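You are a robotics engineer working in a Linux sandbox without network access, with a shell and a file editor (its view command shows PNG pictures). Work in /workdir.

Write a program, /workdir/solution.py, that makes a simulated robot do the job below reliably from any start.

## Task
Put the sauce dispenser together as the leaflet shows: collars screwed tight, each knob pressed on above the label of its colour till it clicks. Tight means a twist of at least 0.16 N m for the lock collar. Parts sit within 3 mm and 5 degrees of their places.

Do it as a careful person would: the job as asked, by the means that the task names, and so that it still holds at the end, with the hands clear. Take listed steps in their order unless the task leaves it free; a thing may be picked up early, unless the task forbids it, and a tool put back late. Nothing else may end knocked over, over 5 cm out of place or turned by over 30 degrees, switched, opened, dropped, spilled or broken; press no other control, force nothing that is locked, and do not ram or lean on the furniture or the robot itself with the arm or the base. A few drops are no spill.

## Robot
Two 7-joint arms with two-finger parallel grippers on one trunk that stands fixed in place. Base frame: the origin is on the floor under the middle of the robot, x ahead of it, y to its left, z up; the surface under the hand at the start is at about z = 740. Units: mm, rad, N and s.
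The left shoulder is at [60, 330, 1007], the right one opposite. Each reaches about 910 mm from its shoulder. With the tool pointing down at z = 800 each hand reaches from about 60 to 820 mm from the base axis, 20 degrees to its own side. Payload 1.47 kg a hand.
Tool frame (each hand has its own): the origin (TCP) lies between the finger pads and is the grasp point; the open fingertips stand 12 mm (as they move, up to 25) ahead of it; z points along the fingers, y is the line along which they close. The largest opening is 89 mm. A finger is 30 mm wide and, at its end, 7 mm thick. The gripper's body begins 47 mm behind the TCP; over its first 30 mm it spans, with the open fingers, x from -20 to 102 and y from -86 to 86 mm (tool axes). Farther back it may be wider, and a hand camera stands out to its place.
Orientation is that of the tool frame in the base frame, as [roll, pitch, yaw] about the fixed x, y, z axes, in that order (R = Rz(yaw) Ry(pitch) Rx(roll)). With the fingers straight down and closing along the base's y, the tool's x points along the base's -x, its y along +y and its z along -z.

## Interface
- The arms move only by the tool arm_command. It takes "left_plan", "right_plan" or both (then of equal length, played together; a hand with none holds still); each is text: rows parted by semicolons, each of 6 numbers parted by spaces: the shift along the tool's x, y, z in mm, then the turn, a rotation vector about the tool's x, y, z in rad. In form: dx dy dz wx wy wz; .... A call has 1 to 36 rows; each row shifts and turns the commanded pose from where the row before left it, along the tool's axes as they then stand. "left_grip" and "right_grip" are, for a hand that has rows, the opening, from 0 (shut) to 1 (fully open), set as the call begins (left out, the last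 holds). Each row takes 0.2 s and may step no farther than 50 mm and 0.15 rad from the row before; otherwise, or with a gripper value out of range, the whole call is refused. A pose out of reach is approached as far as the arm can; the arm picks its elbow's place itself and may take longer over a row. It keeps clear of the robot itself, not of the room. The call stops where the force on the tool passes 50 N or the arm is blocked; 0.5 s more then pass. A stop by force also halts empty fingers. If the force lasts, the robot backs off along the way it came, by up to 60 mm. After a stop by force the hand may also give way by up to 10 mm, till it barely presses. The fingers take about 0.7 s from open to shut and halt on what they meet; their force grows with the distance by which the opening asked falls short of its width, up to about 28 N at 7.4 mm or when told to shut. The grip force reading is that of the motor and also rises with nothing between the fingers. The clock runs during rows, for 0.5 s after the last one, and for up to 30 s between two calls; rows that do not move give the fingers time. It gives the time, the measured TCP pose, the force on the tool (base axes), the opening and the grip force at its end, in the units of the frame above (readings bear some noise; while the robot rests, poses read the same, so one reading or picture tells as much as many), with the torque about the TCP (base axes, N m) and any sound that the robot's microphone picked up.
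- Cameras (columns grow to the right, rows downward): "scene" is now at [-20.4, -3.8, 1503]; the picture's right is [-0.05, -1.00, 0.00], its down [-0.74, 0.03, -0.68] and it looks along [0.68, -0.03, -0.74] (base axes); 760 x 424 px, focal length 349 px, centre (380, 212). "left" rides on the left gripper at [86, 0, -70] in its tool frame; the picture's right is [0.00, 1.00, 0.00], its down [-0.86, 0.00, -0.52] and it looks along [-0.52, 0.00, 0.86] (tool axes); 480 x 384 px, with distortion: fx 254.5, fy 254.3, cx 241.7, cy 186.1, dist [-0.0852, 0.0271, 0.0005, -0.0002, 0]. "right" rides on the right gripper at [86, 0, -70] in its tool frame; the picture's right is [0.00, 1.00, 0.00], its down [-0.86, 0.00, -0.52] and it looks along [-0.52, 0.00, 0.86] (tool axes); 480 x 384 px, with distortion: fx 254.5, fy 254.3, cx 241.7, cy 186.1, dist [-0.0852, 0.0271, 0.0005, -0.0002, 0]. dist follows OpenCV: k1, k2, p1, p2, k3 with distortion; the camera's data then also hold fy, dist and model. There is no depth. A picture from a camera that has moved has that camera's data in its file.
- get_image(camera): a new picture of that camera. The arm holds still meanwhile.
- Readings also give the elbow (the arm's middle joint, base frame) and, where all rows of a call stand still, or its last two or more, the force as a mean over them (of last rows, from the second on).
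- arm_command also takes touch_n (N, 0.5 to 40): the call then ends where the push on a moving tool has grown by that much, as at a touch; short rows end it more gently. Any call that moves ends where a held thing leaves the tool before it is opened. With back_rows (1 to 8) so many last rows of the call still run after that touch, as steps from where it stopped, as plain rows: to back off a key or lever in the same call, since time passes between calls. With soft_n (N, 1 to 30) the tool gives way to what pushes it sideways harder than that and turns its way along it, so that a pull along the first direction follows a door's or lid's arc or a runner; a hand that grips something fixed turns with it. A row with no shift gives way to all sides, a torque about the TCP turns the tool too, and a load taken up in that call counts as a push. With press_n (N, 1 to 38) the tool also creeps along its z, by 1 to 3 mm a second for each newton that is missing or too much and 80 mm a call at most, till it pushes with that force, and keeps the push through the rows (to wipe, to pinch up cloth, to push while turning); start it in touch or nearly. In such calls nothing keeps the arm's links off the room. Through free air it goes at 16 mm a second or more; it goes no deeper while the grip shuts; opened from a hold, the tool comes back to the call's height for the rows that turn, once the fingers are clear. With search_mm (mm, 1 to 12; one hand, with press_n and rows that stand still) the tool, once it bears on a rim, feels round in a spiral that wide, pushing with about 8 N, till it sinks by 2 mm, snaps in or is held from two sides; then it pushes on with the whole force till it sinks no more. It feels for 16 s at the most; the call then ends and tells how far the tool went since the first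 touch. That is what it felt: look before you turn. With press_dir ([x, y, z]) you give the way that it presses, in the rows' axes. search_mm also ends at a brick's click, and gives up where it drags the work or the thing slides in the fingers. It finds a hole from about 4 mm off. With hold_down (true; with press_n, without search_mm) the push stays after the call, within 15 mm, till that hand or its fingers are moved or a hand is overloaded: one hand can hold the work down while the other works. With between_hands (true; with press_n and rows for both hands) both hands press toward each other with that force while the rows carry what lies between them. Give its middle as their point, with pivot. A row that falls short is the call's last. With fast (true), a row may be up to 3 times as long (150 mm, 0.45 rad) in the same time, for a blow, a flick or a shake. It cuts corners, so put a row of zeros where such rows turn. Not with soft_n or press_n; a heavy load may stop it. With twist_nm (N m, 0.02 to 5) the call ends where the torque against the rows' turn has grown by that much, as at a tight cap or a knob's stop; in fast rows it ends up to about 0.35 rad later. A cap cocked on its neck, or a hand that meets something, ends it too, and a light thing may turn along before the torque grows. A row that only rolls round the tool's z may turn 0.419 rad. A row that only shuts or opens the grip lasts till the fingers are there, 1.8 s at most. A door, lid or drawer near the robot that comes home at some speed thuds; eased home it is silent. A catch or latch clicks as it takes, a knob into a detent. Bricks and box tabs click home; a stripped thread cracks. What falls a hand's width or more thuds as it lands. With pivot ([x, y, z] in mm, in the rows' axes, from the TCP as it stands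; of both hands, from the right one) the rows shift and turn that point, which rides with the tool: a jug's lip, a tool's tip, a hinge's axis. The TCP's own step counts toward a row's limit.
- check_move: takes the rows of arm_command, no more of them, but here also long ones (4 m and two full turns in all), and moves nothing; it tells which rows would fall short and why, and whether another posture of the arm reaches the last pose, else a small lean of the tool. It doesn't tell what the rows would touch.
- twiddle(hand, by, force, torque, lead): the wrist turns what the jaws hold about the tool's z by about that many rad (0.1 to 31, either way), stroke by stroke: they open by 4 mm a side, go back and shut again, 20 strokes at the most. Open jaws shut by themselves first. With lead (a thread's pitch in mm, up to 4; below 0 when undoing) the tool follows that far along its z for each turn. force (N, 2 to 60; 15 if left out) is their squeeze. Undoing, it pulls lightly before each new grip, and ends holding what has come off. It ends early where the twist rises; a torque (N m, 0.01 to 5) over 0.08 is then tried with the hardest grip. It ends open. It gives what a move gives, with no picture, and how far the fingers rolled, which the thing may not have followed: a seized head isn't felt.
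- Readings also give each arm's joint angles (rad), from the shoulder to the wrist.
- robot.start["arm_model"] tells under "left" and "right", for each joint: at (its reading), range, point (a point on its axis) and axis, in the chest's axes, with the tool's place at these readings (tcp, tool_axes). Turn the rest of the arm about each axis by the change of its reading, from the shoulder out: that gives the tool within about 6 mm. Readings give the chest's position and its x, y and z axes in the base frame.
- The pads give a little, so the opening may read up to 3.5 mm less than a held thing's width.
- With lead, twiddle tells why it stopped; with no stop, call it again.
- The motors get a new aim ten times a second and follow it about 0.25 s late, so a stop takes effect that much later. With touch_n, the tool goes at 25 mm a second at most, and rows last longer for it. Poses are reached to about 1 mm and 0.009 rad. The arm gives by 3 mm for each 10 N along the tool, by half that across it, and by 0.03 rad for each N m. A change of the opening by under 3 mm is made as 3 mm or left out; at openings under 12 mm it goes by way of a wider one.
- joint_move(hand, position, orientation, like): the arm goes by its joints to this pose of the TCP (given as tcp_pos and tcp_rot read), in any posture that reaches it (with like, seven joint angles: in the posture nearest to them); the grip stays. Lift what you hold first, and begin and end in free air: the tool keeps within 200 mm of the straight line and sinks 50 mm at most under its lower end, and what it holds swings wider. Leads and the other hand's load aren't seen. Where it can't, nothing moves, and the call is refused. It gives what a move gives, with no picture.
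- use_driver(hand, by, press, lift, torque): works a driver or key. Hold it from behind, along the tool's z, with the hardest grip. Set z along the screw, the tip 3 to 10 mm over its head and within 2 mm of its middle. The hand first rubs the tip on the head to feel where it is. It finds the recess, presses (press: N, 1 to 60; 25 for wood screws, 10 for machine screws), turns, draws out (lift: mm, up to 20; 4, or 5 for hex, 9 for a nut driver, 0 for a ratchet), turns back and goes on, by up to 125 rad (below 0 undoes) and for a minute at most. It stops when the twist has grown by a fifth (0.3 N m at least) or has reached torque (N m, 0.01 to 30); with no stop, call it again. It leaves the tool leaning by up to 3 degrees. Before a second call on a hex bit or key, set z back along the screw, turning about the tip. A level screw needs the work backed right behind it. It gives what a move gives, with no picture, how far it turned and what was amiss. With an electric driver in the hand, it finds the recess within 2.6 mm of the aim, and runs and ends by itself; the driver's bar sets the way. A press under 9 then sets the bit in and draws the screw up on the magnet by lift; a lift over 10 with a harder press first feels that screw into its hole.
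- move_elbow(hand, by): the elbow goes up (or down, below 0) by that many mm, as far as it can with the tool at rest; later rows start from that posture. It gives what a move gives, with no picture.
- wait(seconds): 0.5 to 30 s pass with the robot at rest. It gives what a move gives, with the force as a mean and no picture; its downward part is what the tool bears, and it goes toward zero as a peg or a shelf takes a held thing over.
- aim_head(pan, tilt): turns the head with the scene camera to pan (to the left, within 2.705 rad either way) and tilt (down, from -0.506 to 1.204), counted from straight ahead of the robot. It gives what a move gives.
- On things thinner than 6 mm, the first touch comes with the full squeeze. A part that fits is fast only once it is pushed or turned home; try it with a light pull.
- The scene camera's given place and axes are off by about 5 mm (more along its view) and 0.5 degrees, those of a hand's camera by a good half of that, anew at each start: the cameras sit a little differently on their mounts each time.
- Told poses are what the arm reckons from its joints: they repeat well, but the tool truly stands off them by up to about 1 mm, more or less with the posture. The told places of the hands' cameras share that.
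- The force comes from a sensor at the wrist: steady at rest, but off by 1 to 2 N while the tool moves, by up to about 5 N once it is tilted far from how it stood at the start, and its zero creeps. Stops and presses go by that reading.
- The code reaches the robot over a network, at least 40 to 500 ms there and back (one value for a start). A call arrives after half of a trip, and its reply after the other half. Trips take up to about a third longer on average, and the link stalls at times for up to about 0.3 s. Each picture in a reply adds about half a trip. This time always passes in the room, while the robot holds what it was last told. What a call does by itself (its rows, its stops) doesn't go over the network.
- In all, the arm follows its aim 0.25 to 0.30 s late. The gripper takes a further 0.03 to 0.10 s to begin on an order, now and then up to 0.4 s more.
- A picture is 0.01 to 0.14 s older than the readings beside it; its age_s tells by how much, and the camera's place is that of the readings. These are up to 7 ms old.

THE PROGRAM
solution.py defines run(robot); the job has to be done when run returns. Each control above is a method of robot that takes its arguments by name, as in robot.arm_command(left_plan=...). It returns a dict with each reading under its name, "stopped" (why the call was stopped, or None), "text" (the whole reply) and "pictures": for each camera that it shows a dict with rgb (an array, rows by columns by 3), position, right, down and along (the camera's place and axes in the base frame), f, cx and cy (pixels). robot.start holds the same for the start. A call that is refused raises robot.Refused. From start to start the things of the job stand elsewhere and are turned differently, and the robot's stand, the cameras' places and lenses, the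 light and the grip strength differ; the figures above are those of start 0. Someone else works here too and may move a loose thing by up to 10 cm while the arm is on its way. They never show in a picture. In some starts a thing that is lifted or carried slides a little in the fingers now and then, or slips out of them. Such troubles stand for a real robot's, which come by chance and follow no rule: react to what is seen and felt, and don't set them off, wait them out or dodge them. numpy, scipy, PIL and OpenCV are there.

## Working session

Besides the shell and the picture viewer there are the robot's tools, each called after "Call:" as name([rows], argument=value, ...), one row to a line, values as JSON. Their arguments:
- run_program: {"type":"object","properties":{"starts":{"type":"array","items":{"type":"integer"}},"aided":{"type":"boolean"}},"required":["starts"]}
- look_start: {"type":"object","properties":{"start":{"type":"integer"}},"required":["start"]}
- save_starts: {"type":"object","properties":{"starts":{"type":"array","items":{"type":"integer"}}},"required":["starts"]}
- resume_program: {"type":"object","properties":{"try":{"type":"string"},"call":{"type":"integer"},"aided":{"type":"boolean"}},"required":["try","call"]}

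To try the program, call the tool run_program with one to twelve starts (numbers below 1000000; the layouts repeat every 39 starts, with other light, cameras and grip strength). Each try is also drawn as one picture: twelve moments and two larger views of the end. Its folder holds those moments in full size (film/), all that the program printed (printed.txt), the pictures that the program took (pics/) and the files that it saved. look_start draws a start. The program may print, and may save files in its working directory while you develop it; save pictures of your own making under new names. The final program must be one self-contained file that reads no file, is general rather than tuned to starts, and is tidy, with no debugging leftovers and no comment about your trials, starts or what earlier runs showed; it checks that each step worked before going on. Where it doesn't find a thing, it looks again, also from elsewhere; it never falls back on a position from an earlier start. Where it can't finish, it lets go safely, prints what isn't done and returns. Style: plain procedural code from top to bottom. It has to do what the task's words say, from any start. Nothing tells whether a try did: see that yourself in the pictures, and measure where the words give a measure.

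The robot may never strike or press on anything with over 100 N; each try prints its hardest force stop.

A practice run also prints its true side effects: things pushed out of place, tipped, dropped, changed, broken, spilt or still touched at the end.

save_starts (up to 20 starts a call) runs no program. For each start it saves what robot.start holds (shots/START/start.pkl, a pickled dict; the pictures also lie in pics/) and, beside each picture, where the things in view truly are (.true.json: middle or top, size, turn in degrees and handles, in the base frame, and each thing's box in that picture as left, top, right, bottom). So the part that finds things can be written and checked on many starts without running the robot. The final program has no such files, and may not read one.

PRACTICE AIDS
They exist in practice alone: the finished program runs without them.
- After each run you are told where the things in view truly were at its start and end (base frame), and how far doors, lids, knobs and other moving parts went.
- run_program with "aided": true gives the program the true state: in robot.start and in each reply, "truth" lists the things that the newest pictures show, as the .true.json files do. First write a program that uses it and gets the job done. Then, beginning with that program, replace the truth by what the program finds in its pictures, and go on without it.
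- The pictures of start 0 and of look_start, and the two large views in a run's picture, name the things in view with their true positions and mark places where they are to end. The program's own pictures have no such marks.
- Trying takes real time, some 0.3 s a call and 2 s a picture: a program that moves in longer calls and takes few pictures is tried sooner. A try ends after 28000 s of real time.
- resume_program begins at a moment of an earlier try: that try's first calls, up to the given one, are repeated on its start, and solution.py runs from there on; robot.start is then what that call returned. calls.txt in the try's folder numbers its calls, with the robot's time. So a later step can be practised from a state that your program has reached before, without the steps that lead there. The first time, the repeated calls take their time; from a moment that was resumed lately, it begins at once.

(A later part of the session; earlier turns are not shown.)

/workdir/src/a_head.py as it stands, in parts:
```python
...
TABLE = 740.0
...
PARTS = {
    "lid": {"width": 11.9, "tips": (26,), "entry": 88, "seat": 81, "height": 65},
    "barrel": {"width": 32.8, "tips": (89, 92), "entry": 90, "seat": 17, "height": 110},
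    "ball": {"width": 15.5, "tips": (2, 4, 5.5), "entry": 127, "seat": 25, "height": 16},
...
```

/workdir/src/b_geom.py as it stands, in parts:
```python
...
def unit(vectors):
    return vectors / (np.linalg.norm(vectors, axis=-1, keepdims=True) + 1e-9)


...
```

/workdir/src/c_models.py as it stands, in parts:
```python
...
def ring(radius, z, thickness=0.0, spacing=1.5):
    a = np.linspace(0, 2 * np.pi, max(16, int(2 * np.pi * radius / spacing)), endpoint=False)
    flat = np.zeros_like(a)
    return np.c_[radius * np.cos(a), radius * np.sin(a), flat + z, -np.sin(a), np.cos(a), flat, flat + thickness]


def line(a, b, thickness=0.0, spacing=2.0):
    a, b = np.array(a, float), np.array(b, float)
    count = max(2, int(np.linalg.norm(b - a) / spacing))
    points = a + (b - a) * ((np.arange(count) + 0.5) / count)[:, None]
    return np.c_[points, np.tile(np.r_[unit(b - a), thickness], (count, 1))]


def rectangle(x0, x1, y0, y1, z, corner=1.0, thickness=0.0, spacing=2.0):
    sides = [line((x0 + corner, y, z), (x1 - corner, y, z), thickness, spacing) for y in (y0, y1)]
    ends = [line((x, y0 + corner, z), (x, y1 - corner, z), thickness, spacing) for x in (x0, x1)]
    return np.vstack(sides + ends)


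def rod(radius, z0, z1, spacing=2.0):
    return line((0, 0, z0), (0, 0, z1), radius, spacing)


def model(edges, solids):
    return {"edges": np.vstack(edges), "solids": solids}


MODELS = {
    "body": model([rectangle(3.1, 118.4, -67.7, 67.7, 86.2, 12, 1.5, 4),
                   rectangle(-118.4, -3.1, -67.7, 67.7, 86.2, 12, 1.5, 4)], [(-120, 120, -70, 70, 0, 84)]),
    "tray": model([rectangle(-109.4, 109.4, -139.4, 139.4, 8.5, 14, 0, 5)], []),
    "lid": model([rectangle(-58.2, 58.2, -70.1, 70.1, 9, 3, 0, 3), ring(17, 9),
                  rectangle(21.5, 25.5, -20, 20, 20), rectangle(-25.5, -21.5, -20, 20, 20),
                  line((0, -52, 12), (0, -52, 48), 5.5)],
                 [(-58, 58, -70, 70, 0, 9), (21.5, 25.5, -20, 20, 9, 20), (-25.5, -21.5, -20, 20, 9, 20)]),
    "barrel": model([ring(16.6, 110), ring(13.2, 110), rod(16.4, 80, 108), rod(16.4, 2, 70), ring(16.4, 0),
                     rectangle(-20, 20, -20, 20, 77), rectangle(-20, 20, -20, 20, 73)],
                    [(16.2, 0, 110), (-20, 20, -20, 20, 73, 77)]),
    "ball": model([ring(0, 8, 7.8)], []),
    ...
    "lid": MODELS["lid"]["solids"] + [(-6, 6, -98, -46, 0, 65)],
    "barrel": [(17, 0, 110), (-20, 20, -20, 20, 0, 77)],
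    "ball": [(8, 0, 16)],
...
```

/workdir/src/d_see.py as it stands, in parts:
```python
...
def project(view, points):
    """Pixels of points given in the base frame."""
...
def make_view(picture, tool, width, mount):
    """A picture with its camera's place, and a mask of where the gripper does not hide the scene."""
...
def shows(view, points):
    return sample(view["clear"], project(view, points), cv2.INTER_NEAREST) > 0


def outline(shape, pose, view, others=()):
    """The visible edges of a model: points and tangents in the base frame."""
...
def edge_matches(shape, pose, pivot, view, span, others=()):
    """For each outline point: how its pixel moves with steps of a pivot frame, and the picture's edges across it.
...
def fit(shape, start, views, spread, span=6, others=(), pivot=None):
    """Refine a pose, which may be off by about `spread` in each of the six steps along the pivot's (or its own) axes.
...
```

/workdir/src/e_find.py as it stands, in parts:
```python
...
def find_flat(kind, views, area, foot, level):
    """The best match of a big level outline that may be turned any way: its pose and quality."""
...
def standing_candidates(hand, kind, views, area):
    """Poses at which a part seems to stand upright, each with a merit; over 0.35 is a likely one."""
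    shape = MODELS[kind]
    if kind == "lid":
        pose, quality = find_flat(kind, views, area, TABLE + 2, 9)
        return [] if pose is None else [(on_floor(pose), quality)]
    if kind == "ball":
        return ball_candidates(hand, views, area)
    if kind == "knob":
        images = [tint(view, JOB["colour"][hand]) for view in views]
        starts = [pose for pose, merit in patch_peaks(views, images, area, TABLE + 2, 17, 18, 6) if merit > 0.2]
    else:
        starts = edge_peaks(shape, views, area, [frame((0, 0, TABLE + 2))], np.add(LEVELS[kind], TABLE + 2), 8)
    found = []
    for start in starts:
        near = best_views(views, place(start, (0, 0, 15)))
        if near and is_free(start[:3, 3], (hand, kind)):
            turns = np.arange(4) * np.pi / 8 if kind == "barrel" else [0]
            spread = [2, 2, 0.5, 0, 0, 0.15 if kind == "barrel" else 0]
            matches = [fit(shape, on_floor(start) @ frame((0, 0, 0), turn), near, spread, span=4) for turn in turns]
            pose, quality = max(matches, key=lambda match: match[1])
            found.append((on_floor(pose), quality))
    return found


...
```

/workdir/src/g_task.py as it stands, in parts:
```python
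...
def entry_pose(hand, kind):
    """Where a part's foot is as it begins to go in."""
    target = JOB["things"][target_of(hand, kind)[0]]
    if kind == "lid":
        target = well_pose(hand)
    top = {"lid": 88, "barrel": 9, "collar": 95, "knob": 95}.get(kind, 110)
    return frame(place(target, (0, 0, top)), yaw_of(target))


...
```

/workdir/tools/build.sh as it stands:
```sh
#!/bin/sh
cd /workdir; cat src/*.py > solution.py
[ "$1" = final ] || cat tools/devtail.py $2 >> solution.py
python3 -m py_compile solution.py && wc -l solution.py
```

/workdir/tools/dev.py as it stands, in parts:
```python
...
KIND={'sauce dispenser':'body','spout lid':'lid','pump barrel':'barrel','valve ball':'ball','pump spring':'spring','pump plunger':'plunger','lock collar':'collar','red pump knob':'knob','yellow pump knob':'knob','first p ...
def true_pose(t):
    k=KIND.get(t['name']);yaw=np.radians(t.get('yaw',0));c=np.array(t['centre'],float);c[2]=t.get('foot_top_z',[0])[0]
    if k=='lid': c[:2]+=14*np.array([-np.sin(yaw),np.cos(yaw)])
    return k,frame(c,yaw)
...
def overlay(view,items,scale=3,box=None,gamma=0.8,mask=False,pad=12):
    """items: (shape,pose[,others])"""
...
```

```bash
cd /workdir; cat > tools/lg.py <<'EOF'
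exec(open('/workdir/tools/dev.py').read())
import os
def load(run):
    d=glob.glob(f'/workdir/runs/{run}*')[0] if not os.path.isdir(run) else run
    L=pickle.load(open(d+'/log.pkl','rb'));pics=sorted(f for f in glob.glob(d+'/pics/*.png') if not os.path.basename(f).startswith('000_'))
    E=[e for e in L['log'] if e['call']=='get_image']
    for e,f in zip(E,pics[-len(E):]): e['file']=f
    return L,E
def view_of(L,e,mount=None):
    p=dict(e['pic']);p['rgb']=cv2.imread(e['file'])[:,:,::-1].copy()
    v=make_view(p,e['tool'],e['width'],L['mount'][e['hand']] if mount is None else mount)
    return v
def truths(e,kind):
    return [t for t in e['reply'].get('truth') or [] if KIND.get(t['name'])==kind]
def nearest_truth(e,kind,p):
    T=truths(e,kind);return min(T,key=lambda t:np.linalg.norm(np.array(t['centre'][:2])-p[:2])) if T else None
EOF
cat > /tmp/a.py <<'EOF'
exec(open('/workdir/tools/lg.py').read())
L,E=load('014_start2')
for e in E[:17]: print(e['n'],e['file'][-14:],e['hand'],e['stage'][-1:] )
e=E[14];v=view_of(L,e);print(truths(e,'lid'))
pose=e['things']['left','lid']
p,q=fit(MODELS['lid'],pose,[v],[2,2,0.001,0,0,0.02],span=10)
p2,q2=fit(MODELS['lid'],pose,[v],[2,2,3,0,0,0.02],span=10)
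print(p[:3,3],q,p2[:3,3],q2)
a=overlay(v,[(MODELS['lid'],p),(MODELS['lid'],p2)],scale=3)
cv2.imwrite('/tmp/m.png',a)
EOF
python3 /tmp/a.py
```

```text
4 s/005_left.png left []
5 /006_right.png right []
7 s/008_left.png left []
8 /009_right.png right []
10 s/012_left.png left []
11 /013_right.png right []
13 s/015_left.png left []
14 /016_right.png right []
16 s/019_left.png left []
17 /020_right.png right []
19 s/022_left.png left []
20 /023_right.png right []
23 /027_right.png right [('find_labels',)]
26 s/031_left.png left [('measure_body', 'left')]
29 s/035_left.png left [('pick_up', 'left', 'lid')]
35 s/042_left.png left [('insert', 'left', 'lid')]
42 s/050_left.png left [('insert', 'left', 'lid')]
[{'name': 'spout lid', 'centre': [661.0, 218.0, 777.0], 'size': [116.0, 168.0, 65.0], 'yaw': -90.0, 'tilt': 0, 'foot_top_z': [744.0, 809.0]}, {'name': 'spout lid', 'centre': [661.0, -378.0, 777.0], 'size': [116.0, 168.0, 65.0], 'yaw': -90.0, 'tilt': 0, 'foot_top_z': [744.0, 809.0]}]
[674.75 216.97 744.  ] 0.5672385652064043 [675.87 217.37 746.52] 0.805036195434818
```

View /tmp/m.png

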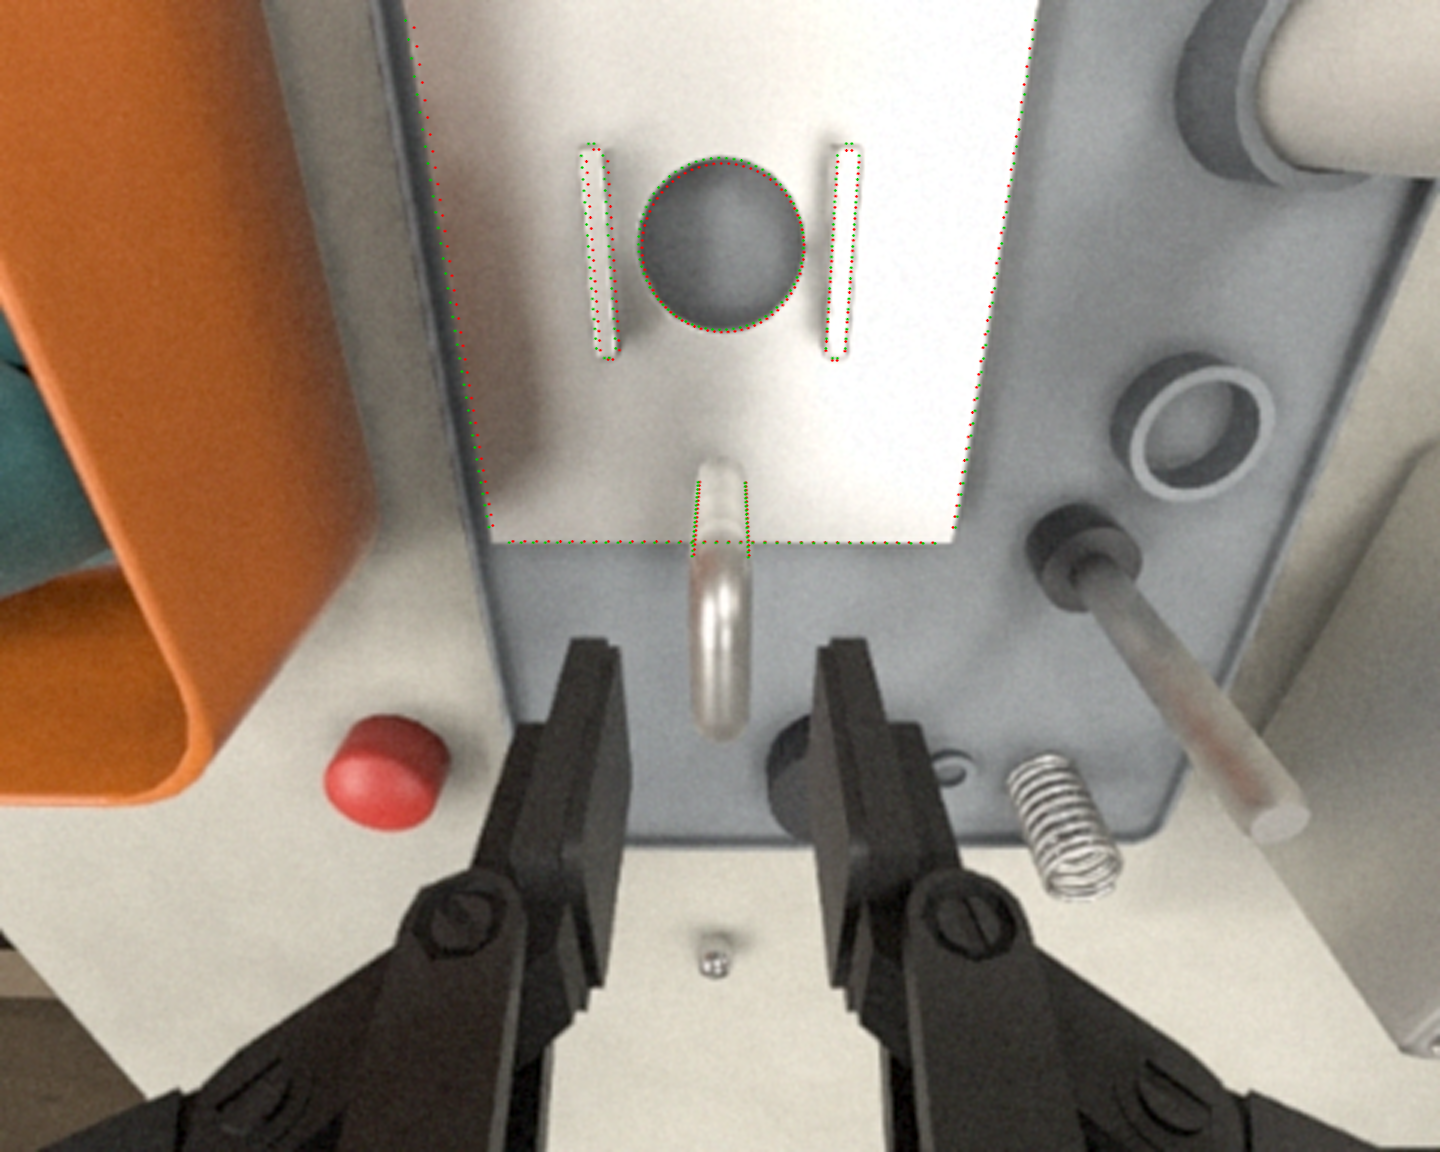

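```bash
cd /workdir; cat > tools/dims2.py <<'EOF'
exec(open('/workdir/tools/lg.py').read())
def fit_dims(builder,p0,items,rounds=4,prior=2.0,verbose=True):
    """items: dicts view,pose,spread[,others]. builder(p)->list of edge arrays, solids. Joint Gauss-Newton on dims and poses."""
    p=np.array(p0,float);poses=[it['pose'] for it in items]
    for r in range(rounds):
        shape=model(*builder(p));H=np.eye(len(p))/prior**2;g=(np.array(p0)-p)/prior**2;Q=[]
        for k,it in enumerate(items):
            v=it['view'];oth=it.get('others',())
            poses[k],q=fit(shape,it['pose'],[v],it['spread'],span=it.get('span',8),others=oth);Q.append(q)
            if q<0.3: continue
            J,off,st=edge_matches(shape,poses[k],poses[k],v,3,oth)
            P,T=outline(shape,poses[k],v,oth);px=project(v,P);al=unit(project(v,P+0.05*T)-px);n=al[:,::-1]*(1,-1)
            D=[]
            from scipy.spatial import cKDTree
            for i in range(len(p)):
                d=p.copy();d[i]+=0.02;P2,T2=outline(model(*builder(d)),poses[k],v,oth)
                j=cKDTree(np.c_[P2,3*T2]).query(np.c_[P,3*T])[1]
                dd=((project(v,P2[j])-px)*n).sum(1)/0.02;dd[np.linalg.norm(P2[j]-P,axis=1)>1.2]=0;D.append(np.clip(dd,-8,8))
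            D=np.array(D).T
            w=st*np.exp(-0.5*(off/(1.3 if r<2 else 0.9))**2);w/=w.sum(1,keepdims=True)+0.3;W=w.sum(1);b=(w*off).sum(1)
            A=(J.T*W)@J+np.diag(np.maximum(it['spread'],1e-5)**-2.0);B=(J.T*W)@D
            H+=(D.T*W)@D-B.T@np.linalg.solve(A,B);g+=D.T@b-B.T@np.linalg.solve(A,J.T@b)
        p=p+np.linalg.solve(H,g)
        if verbose: print(p,'q',np.mean(Q).round(3),len(Q))
    if verbose: print('sigma',np.sqrt(np.diag(np.linalg.inv(H))))
    return p,poses
def loose_items(runs,kind,stages=None,maxd=400):
    out=[]
    for run in runs:
        L,E=load(run)
        for e in E:
            for t in truths(e,kind):
                k,pose=true_pose(t)
                if t['tilt']>0 or (e['held'] and e['held'][0]==kind): continue
                if stages and not(e['stage'] and e['stage'][-1][0] in stages): continue
                v=view_of(L,e);c=np.array(t['centre'])
                if np.linalg.norm(v['eye']-c)<maxd and shows(v,c[None])[0]: out.append(dict(view=v,pose=pose,run=run,n=e['n'],e=e))
    return out
EOF
cat > /tmp/a.py <<'EOF'
exec(open('/workdir/tools/dims2.py').read())
its=loose_items(['014_start2','014_start1','014_start4'],'lid',maxd=360)
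for it in its: it['spread']=[1.5,1.5,0.01,0,0,0.02]
print(len(its))
def b(p):
    z,hr,r0,r1,rl,rz,sy,sr=p
    return [rectangle(-58,58,-70,70,z,3,0,3),ring(hr,z),rectangle(r0,r1,-rl,rl,rz),rectangle(-r1,-r0,-rl,rl,rz),line((0,-sy,15),(0,-sy,46),sr)],[(-58,58,-70,70,0,z),(r0,r1,-rl,rl,z,rz),(-r1,-r0,-rl,rl,z,rz)]
fit_dims(b,[11,17,21.5,25.5,20,22,52,5.5],its)
EOF
time python3 /tmp/a.py
```

```text
29
[12.17 16.95 21.52 25.38 19.9  23.14 51.91  5.57] q 0.779 29
[12.32 16.96 21.58 25.36 19.9  23.25 51.91  5.6 ] q 0.798 29
[12.12 16.95 21.47 25.42 19.92 23.59 51.99  5.7 ] q 0.798 29
[12.09 16.98 21.4  25.47 19.9  23.82 52.01  5.72] q 0.801 29
sigma [0.09 0.04 0.05 0.04 0.09 0.14 0.08 0.05]
real	0m4.868s
user	0m4.815s
sys	0m0.252s
```

```bash
cd /workdir; cat > /tmp/a.py <<'EOF'
exec(open('/workdir/tools/dims2.py').read())
R=['014_start2','014_start1','014_start4']
its=loose_items(R,'barrel',maxd=330)
for it in its: it['spread']=[1.5,1.5,0.01,0,0,0.03]
def b(p):
    ro,ri,top,h,f0,f1,rb=p
    return [ring(ro,top),ring(ri,top),rod(ro,80,108),rod(rb,28,70),rectangle(-h,h,-h,h,f1),rectangle(-h,h,-h,h,f0)],[(ro-.3,0,top),(-h,h,-h,h,f0,f1)]
fit_dims(b,[16.5,13.3,110,20,75,78,16.3],its)
its=loose_items(R,'plunger',maxd=330)
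for it in its: it['spread']=[1.5,1.5,0.01,0,0,0]
def b(p):
    r,h,s,top,rt=p
    return [ring(r,0),ring(r,h),rod(r,0,12),rod(s,14,92),ring(rt,top)],[(r,0,h),(s,h,top-1)]
fit_dims(b,[12.5,12,5.9,95,5.5],its)
its=loose_items(R,'collar',maxd=330)
for it in its: it['spread']=[1.5,1.5,0.01,0,0,0]
def b(p):
    r,h,ri,z0=p
    return [ring(r,z0),ring(r,h),rod(r,1,16),ring(ri,h)],[(r,z0,h)]
fit_dims(b,[22,17,6.5,0.5],its)
its=loose_items(R,'body',maxd=330)
for it in its: it['spread']=[1.5,1.5,0.01,0,0,0.02]
def b(p):
    x0,x1,y,z,t=p
    return [rectangle(x0,x1,-y,y,z,12,t,4),rectangle(-x1,-x0,-y,y,z,12,t,4)],[(-120,120,-70,70,0,84)]
fit_dims(b,[3.1,118.4,67.7,86.2,1.5],its)
EOF
time python3 /tmp/a.py
```

```text
[ 16.67  13.18 109.71  20.35  76.63  78.88  16.51] q 0.595 20
[ 16.74  13.19 109.39  20.54  77.74  79.35  16.64] q 0.615 20
[ 16.81  13.22 108.84  20.6   78.38  79.33  16.73] q 0.638 20
[ 16.84  13.24 108.58  20.54  79.9   80.15  16.74] q 0.646 20
sigma [0.04 0.04 0.26 0.04 0.32 0.32 0.06]
[12.86 12.95  5.94 95.54  5.32] q 0.53 55
[12.97 13.48  5.94 96.15  5.09] q 0.573 55
[13.02 13.18  6.   96.4   4.88] q 0.585 55
[13.04 13.08  6.01 96.55  4.83] q 0.598 55
sigma [0.02 0.1  0.02 0.08 0.04]
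[22.11 17.01  6.36  0.66] q 0.806 32
[22.13 17.    6.36  0.67] q 0.812 32
[22.14 17.01  6.36  0.7 ] q 0.811 32
[22.14 17.03  6.36  0.71] q 0.811 32
sigma [0.03 0.24 0.05 0.26]
[  3.11 117.72  67.42  87.01   1.47] q 0.378 56
[  3.13 117.31  67.21  87.56   1.46] q 0.385 56
[  3.11 116.9   66.88  88.07   1.46] q 0.387 56
[  3.09 116.71  66.73  88.34   1.45] q 0.391 56
sigma [0.02 0.11 0.06 0.17 0.01]
real	0m20.896s
user	0m20.791s
sys	0m0.284s
```

```bash
cd /workdir; python3 - <<'EOF'
import json
seen=set()
for c in ('scene','left','right'):
    for t in json.load(open(f'shots/2/pics/000_{c}.true.json'))['things']:
        if t['name'] not in seen: seen.add(t['name']);print({k:v for k,v in t.items() if k!='box'})
EOF
python3 - <<'EOF'
import re
p='/workdir/src/c_models.py';s=open(p).read()
s=s.replace('''    "lid": model([rectangle(-58.2, 58.2, -70.1, 70.1, 9, 3, 0, 3), ring(17, 9),
                  rectangle(21.5, 25.5, -20, 20, 20), rectangle(-25.5, -21.5, -20, 20, 20),
                  line((0, -52, 12), (0, -52, 48), 5.5)],
                 [(-58, 58, -70, 70, 0, 9), (21.5, 25.5, -20, 20, 9, 20), (-25.5, -21.5, -20, 20, 9, 20)]),''','''    "lid": model([rectangle(-58, 58, -70, 70, 12, 3, 0, 3), ring(17, 12),
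                  rectangle(21.5, 25.5, -20, 20, 24), rectangle(-25.5, -21.5, -20, 20, 24),
                  line((0, -52, 15), (0, -52, 46), 5.8)],
                 [(-58, 58, -70, 70, 0, 12), (21.5, 25.5, -20, 20, 12, 24), (-25.5, -21.5, -20, 20, 12, 24)]),''')
s=s.replace('''rectangle(-20, 20, -20, 20, 77), rectangle(-20, 20, -20, 20, 73)],
                    [(16.2, 0, 110), (-20, 20, -20, 20, 73, 77)]),''','''rectangle(-20, 20, -20, 20, 79), rectangle(-20, 20, -20, 20, 75)],
                    [(16.2, 0, 110), (-20, 20, -20, 20, 75, 79)]),''')
s=s.replace('(-20, 20, -20, 20, 0, 77)','(-20, 20, -20, 20, 0, 79)')
open(p,'w').write(s)
p='/workdir/src/a_head.py';s=open(p).read()
s=s.replace('"entry": 88, "seat": 81','"entry": 88, "seat": 80').replace('"entry": 90, "seat": 17','"entry": 92, "seat": 17')
open(p,'w').write(s)
p='/workdir/src/g_task.py';s=open(p).read()
s=s.replace('"lid": 88, "barrel": 9,','"lid": 88, "barrel": 12,')
open(p,'w').write(s)
p='/workdir/src/e_find.py';s=open(p).read()
s=s.replace('find_flat(kind, views, area, TABLE + 2, 9)','find_flat(kind, views, area, TABLE + 2, 12)')
open(p,'w').write(s)
EOF
tools/build.sh
```

```text
{'name': 'sauce dispenser', 'centre': [554.0, -80.0, 784.0], 'size': [240.0, 140.0, 88.0], 'yaw': -94.0, 'tilt': 0, 'foot_top_z': [740.0, 828.0]}
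{'name': 'spout lid', 'centre': [661.0, 218.0, 777.0], 'size': [116.0, 168.0, 65.0], 'yaw': -90.0, 'tilt': 0, 'foot_top_z': [744.0, 809.0]}
{'name': 'pump barrel', 'centre': [710.0, 105.0, 799.0], 'size': [40.0, 40.0, 110.0], 'yaw': -90.0, 'tilt': 0, 'foot_top_z': [744.0, 854.0]}
{'name': 'valve ball', 'centre': [412.0, 222.0, 748.0], 'size': [16.0, 16.0, 16.0], 'yaw': -103.0, 'tilt': 0, 'foot_top_z': [740.0, 756.0]}
{'name': 'pump spring', 'centre': [510.0, 113.0, 764.0], 'size': [25.0, 24.0, 40.0], 'yaw': -116.0, 'tilt': 0, 'foot_top_z': [744.0, 784.0]}
{'name': 'pump plunger', 'centre': [600.0, 125.0, 791.0], 'size': [25.0, 25.0, 95.0], 'yaw': -88.0, 'tilt': 0, 'foot_top_z': [744.0, 839.0]}
{'name': 'lock collar', 'centre': [519.0, 182.0, 752.0], 'size': [44.0, 42.0, 17.0], 'yaw': 173.0, 'tilt': 0, 'foot_top_z': [744.0, 761.0]}
{'name': 'red pump knob', 'centre': [516.0, 326.0, 751.0], 'size': [36.0, 36.0, 23.0], 'yaw': -127.0, 'tilt': 0, 'foot_top_z': [740.0, 763.0]}
{'name': 'yellow pump knob', 'centre': [436.0, -361.0, 751.0], 'size': [36.0, 36.0, 23.0], 'yaw': 76.0, 'tilt': 0, 'foot_top_z': [740.0, 763.0]}
{'name': 'second pump tray', 'centre': [620.0, -335.0, 753.0], 'size': [220.0, 280.0, 26.0], 'yaw': -90.0, 'tilt': 0, 'foot_top_z': [740.0, 766.0]}
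1371 solution.py
```

Call:
run_program(starts=[2,1,4], aided=true)

```text
start 2: the program ran to its end; ended at 189 s after 131 calls; force stops 0; side effects: pump barrel0 is still touched; picture: runs/015_start2/film.png
truly, at the start (base frame, mm): sauce dispenser middle [554.0, -80.0, 784.0], turned -94.0 degrees; spout lid middle [661.0, 218.0, 777.0], turned -90.0 degrees; pump barrel middle [710.0, 105.0, 799.0], turned -90.0 degrees; valve ball middle [412.0, 222.0, 748.0], turned -103.0 degrees; pump spring middle [510.0, 113.0, 764.0], turned -116.0 degrees; pump plunger middle [600.0, 125.0, 791.0], turned -88.0 degrees; spout lid middle [661.0, -378.0, 777.0], turned -90.0 degrees; pump barrel middle [710.0, -265.0, 799.0], turned -90.0 degrees; valve ball middle [508.0, -420.0, 752.0], turned -47.0 degrees; pump spring middle [546.0, -253.0, 764.0], turned 100.0 degrees; pump plunger middle [635.0, -265.0, 791.0], turned -90.0 degrees; lock collar middle [519.0, 182.0, 752.0], turned 173.0 degrees; red pump knob middle [516.0, 326.0, 751.0], turned -127.0 degrees; lock collar middle [508.0, -309.0, 752.0], turned 42.0 degrees; yellow pump knob middle [436.0, -361.0, 751.0], turned 76.0 degrees; second pump tray middle [620.0, -335.0, 753.0], turned -90.0 degrees
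truly, at the end (base frame, mm): sauce dispenser middle [554.0, -80.0, 784.0], turned -94.0 degrees; spout lid middle [544.0, -21.0, 854.0], turned -94.0 degrees; pump barrel middle [709.0, 105.0, 873.0], turned -90.0 degrees; pump spring middle [510.0, 113.0, 764.0], turned -116.0 degrees; pump plunger middle [600.0, 125.0, 791.0], turned -88.0 degrees; spout lid middle [537.0, -137.0, 854.0], turned -94.0 degrees; pump barrel middle [551.0, -138.0, 812.0], turned -6.0 degrees; valve ball middle [508.0, -420.0, 752.0], turned -47.0 degrees; pump spring middle [546.0, -253.0, 764.0], turned 100.0 degrees; pump plunger middle [635.0, -265.0, 791.0], turned -90.0 degrees; lock collar middle [519.0, 182.0, 752.0], turned 173.0 degrees; red pump knob middle [516.0, 326.0, 751.0], turned -127.0 degrees; lock collar middle [508.0, -309.0, 752.0], turned 42.0 degrees; yellow pump knob middle [436.0, -361.0, 751.0], turned 76.0 degrees; first pump tray middle [620.0, 175.0, 753.0], turned -90.0 degrees; leaflet middle [881.0, -110.0, 873.0], turned -89.0 degrees
left barrel: the left arm did not get where it was sent: out of reach
Not finished: the left arm did not get where it was sent: out of reach
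done 3 of 14, 131 calls, sim 189 s, real 393 s

start 1: the program ran to its end; ended at 324 s after 219 calls; force stops 0; side effects: pump barrel0 is still touched; picture: runs/015_start1/film.png
truly, at the start (base frame, mm): sauce dispenser middle [532.0, -30.0, 784.0], turned -142.0 degrees; spout lid middle [667.0, 270.0, 777.0], turned -91.0 degrees; pump barrel middle [714.0, 156.0, 799.0], turned -91.0 degrees; valve ball middle [559.0, 282.0, 752.0], turned -112.0 degrees; pump spring middle [591.0, 153.0, 764.0], turned 138.0 degrees; pump plunger middle [639.0, 158.0, 791.0], turned -91.0 degrees; spout lid middle [661.0, -328.0, 777.0], turned -90.0 degrees; pump barrel middle [710.0, -215.0, 799.0], turned -90.0 degrees; valve ball middle [443.0, -264.0, 748.0], turned -43.0 degrees; pump spring middle [581.0, -194.0, 764.0], turned -68.0 degrees; pump plunger middle [635.0, -215.0, 791.0], turned -90.0 degrees; lock collar middle [452.0, 396.0, 748.0], turned -123.0 degrees; red pump knob middle [398.0, 266.0, 751.0], turned 177.0 degrees; lock collar middle [439.0, -370.0, 748.0], turned 92.0 degrees; yellow pump knob middle [541.0, -278.0, 755.0], turned 176.0 degrees; second pump tray middle [620.0, -285.0, 753.0], turned -90.0 degrees
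truly, at the end (base frame, mm): sauce dispenser middle [532.0, -30.0, 784.0], turned -142.0 degrees; spout lid middle [571.0, 19.0, 857.0], turned -143.0 degrees; pump barrel middle [582.0, 3.0, 893.0], turned -56.0 degrees; valve ball middle [559.0, 282.0, 752.0], turned -112.0 degrees; pump spring middle [591.0, 153.0, 764.0], turned 138.0 degrees; pump plunger middle [639.0, 158.0, 791.0], turned -91.0 degrees; spout lid middle [476.0, -56.0, 854.0], turned -142.0 degrees; pump barrel middle [485.0, -68.0, 812.0], turned -141.0 degrees; valve ball middle [443.0, -264.0, 748.0], turned -43.0 degrees; pump spring middle [581.0, -194.0, 764.0], turned -68.0 degrees; pump plunger middle [635.0, -215.0, 791.0], turned -90.0 degrees; lock collar middle [452.0, 396.0, 748.0], turned -123.0 degrees; red pump knob middle [398.0, 266.0, 751.0], turned 177.0 degrees; lock collar middle [439.0, -370.0, 748.0], turned 92.0 degrees; yellow pump knob middle [541.0, -278.0, 755.0], turned 176.0 degrees; cane basket middle [545.0, -528.0, 760.0], turned -90.0 degrees
left barrel: the barrel does not go in
Not finished: the barrel does not go in
done 3 of 14, 219 calls, sim 323 s, real 706 s

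start 4: the program ran to its end; ended at 680 s after 433 calls; force stops 0; side effects: pump collar0 is still touched; picture: runs/015_start4/film.png
truly, at the start (base frame, mm): sauce dispenser middle [612.0, 16.0, 784.0], turned -93.0 degrees; spout lid middle [717.0, 318.0, 777.0], turned -92.0 degrees; pump barrel middle [762.0, 203.0, 799.0], turned -92.0 degrees; valve ball middle [590.0, 301.0, 752.0], turned 120.0 degrees; pump spring middle [570.0, 206.0, 764.0], turned 78.0 degrees; pump plunger middle [654.0, 203.0, 791.0], turned -28.0 degrees; spout lid middle [711.0, -278.0, 777.0], turned -90.0 degrees; pump barrel middle [760.0, -165.0, 799.0], turned -90.0 degrees; valve ball middle [514.0, -279.0, 748.0], turned 92.0 degrees; pump spring middle [567.0, -184.0, 764.0], turned -150.0 degrees; pump plunger middle [660.0, -149.0, 791.0], turned -146.0 degrees; lock collar middle [512.0, 253.0, 748.0], turned 47.0 degrees; red pump knob middle [455.0, 357.0, 751.0], turned -107.0 degrees; lock collar middle [496.0, -214.0, 748.0], turned -110.0 degrees; yellow pump knob middle [572.0, -253.0, 755.0], turned -167.0 degrees; first pump tray middle [675.0, 276.0, 753.0], turned -92.0 degrees
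truly, at the end (base frame, mm): sauce dispenser middle [612.0, 16.0, 784.0], turned -93.0 degrees; spout lid middle [600.0, 79.0, 857.0], turned -92.0 degrees; pump barrel middle [614.0, 81.0, 816.0], turned 179.0 degrees; pump plunger middle [614.0, 76.0, 878.0], turned -45.0 degrees; spout lid middle [595.0, -43.0, 854.0], turned -94.0 degrees; pump barrel middle [610.0, -44.0, 812.0], turned -1.0 degrees; pump plunger middle [609.0, -44.0, 874.0], turned -135.0 degrees; lock collar middle [615.0, 80.0, 965.0], turned 15.0 degrees; red pump knob middle [455.0, 357.0, 751.0], turned -107.0 degrees; lock collar middle [610.0, -44.0, 864.0], turned -84.0 degrees; yellow pump knob middle [572.0, -253.0, 755.0], turned -167.0 degrees; cane basket middle [595.0, -478.0, 760.0], turned -90.0 degrees; red napkin middle [623.0, -495.0, 765.0], its own corners [[570.0, -403.0, 746.0], [570.0, -548.0, 747.0], [650.0, -587.0, 789.0], [684.0, -407.0, 746.0]], 35% lying open; first pump tray middle [675.0, 276.0, 753.0], turned -92.0 degrees; leaflet middle [935.0, 34.0, 873.0], turned -90.0 degrees; second pump tray middle [670.0, -235.0, 753.0], turned -90.0 degrees
left collar: the place for the collar is not to be seen
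Not finished: the place for the collar is not to be seen
done 11 of 14, 433 calls, sim 680 s, real 1457 s
```

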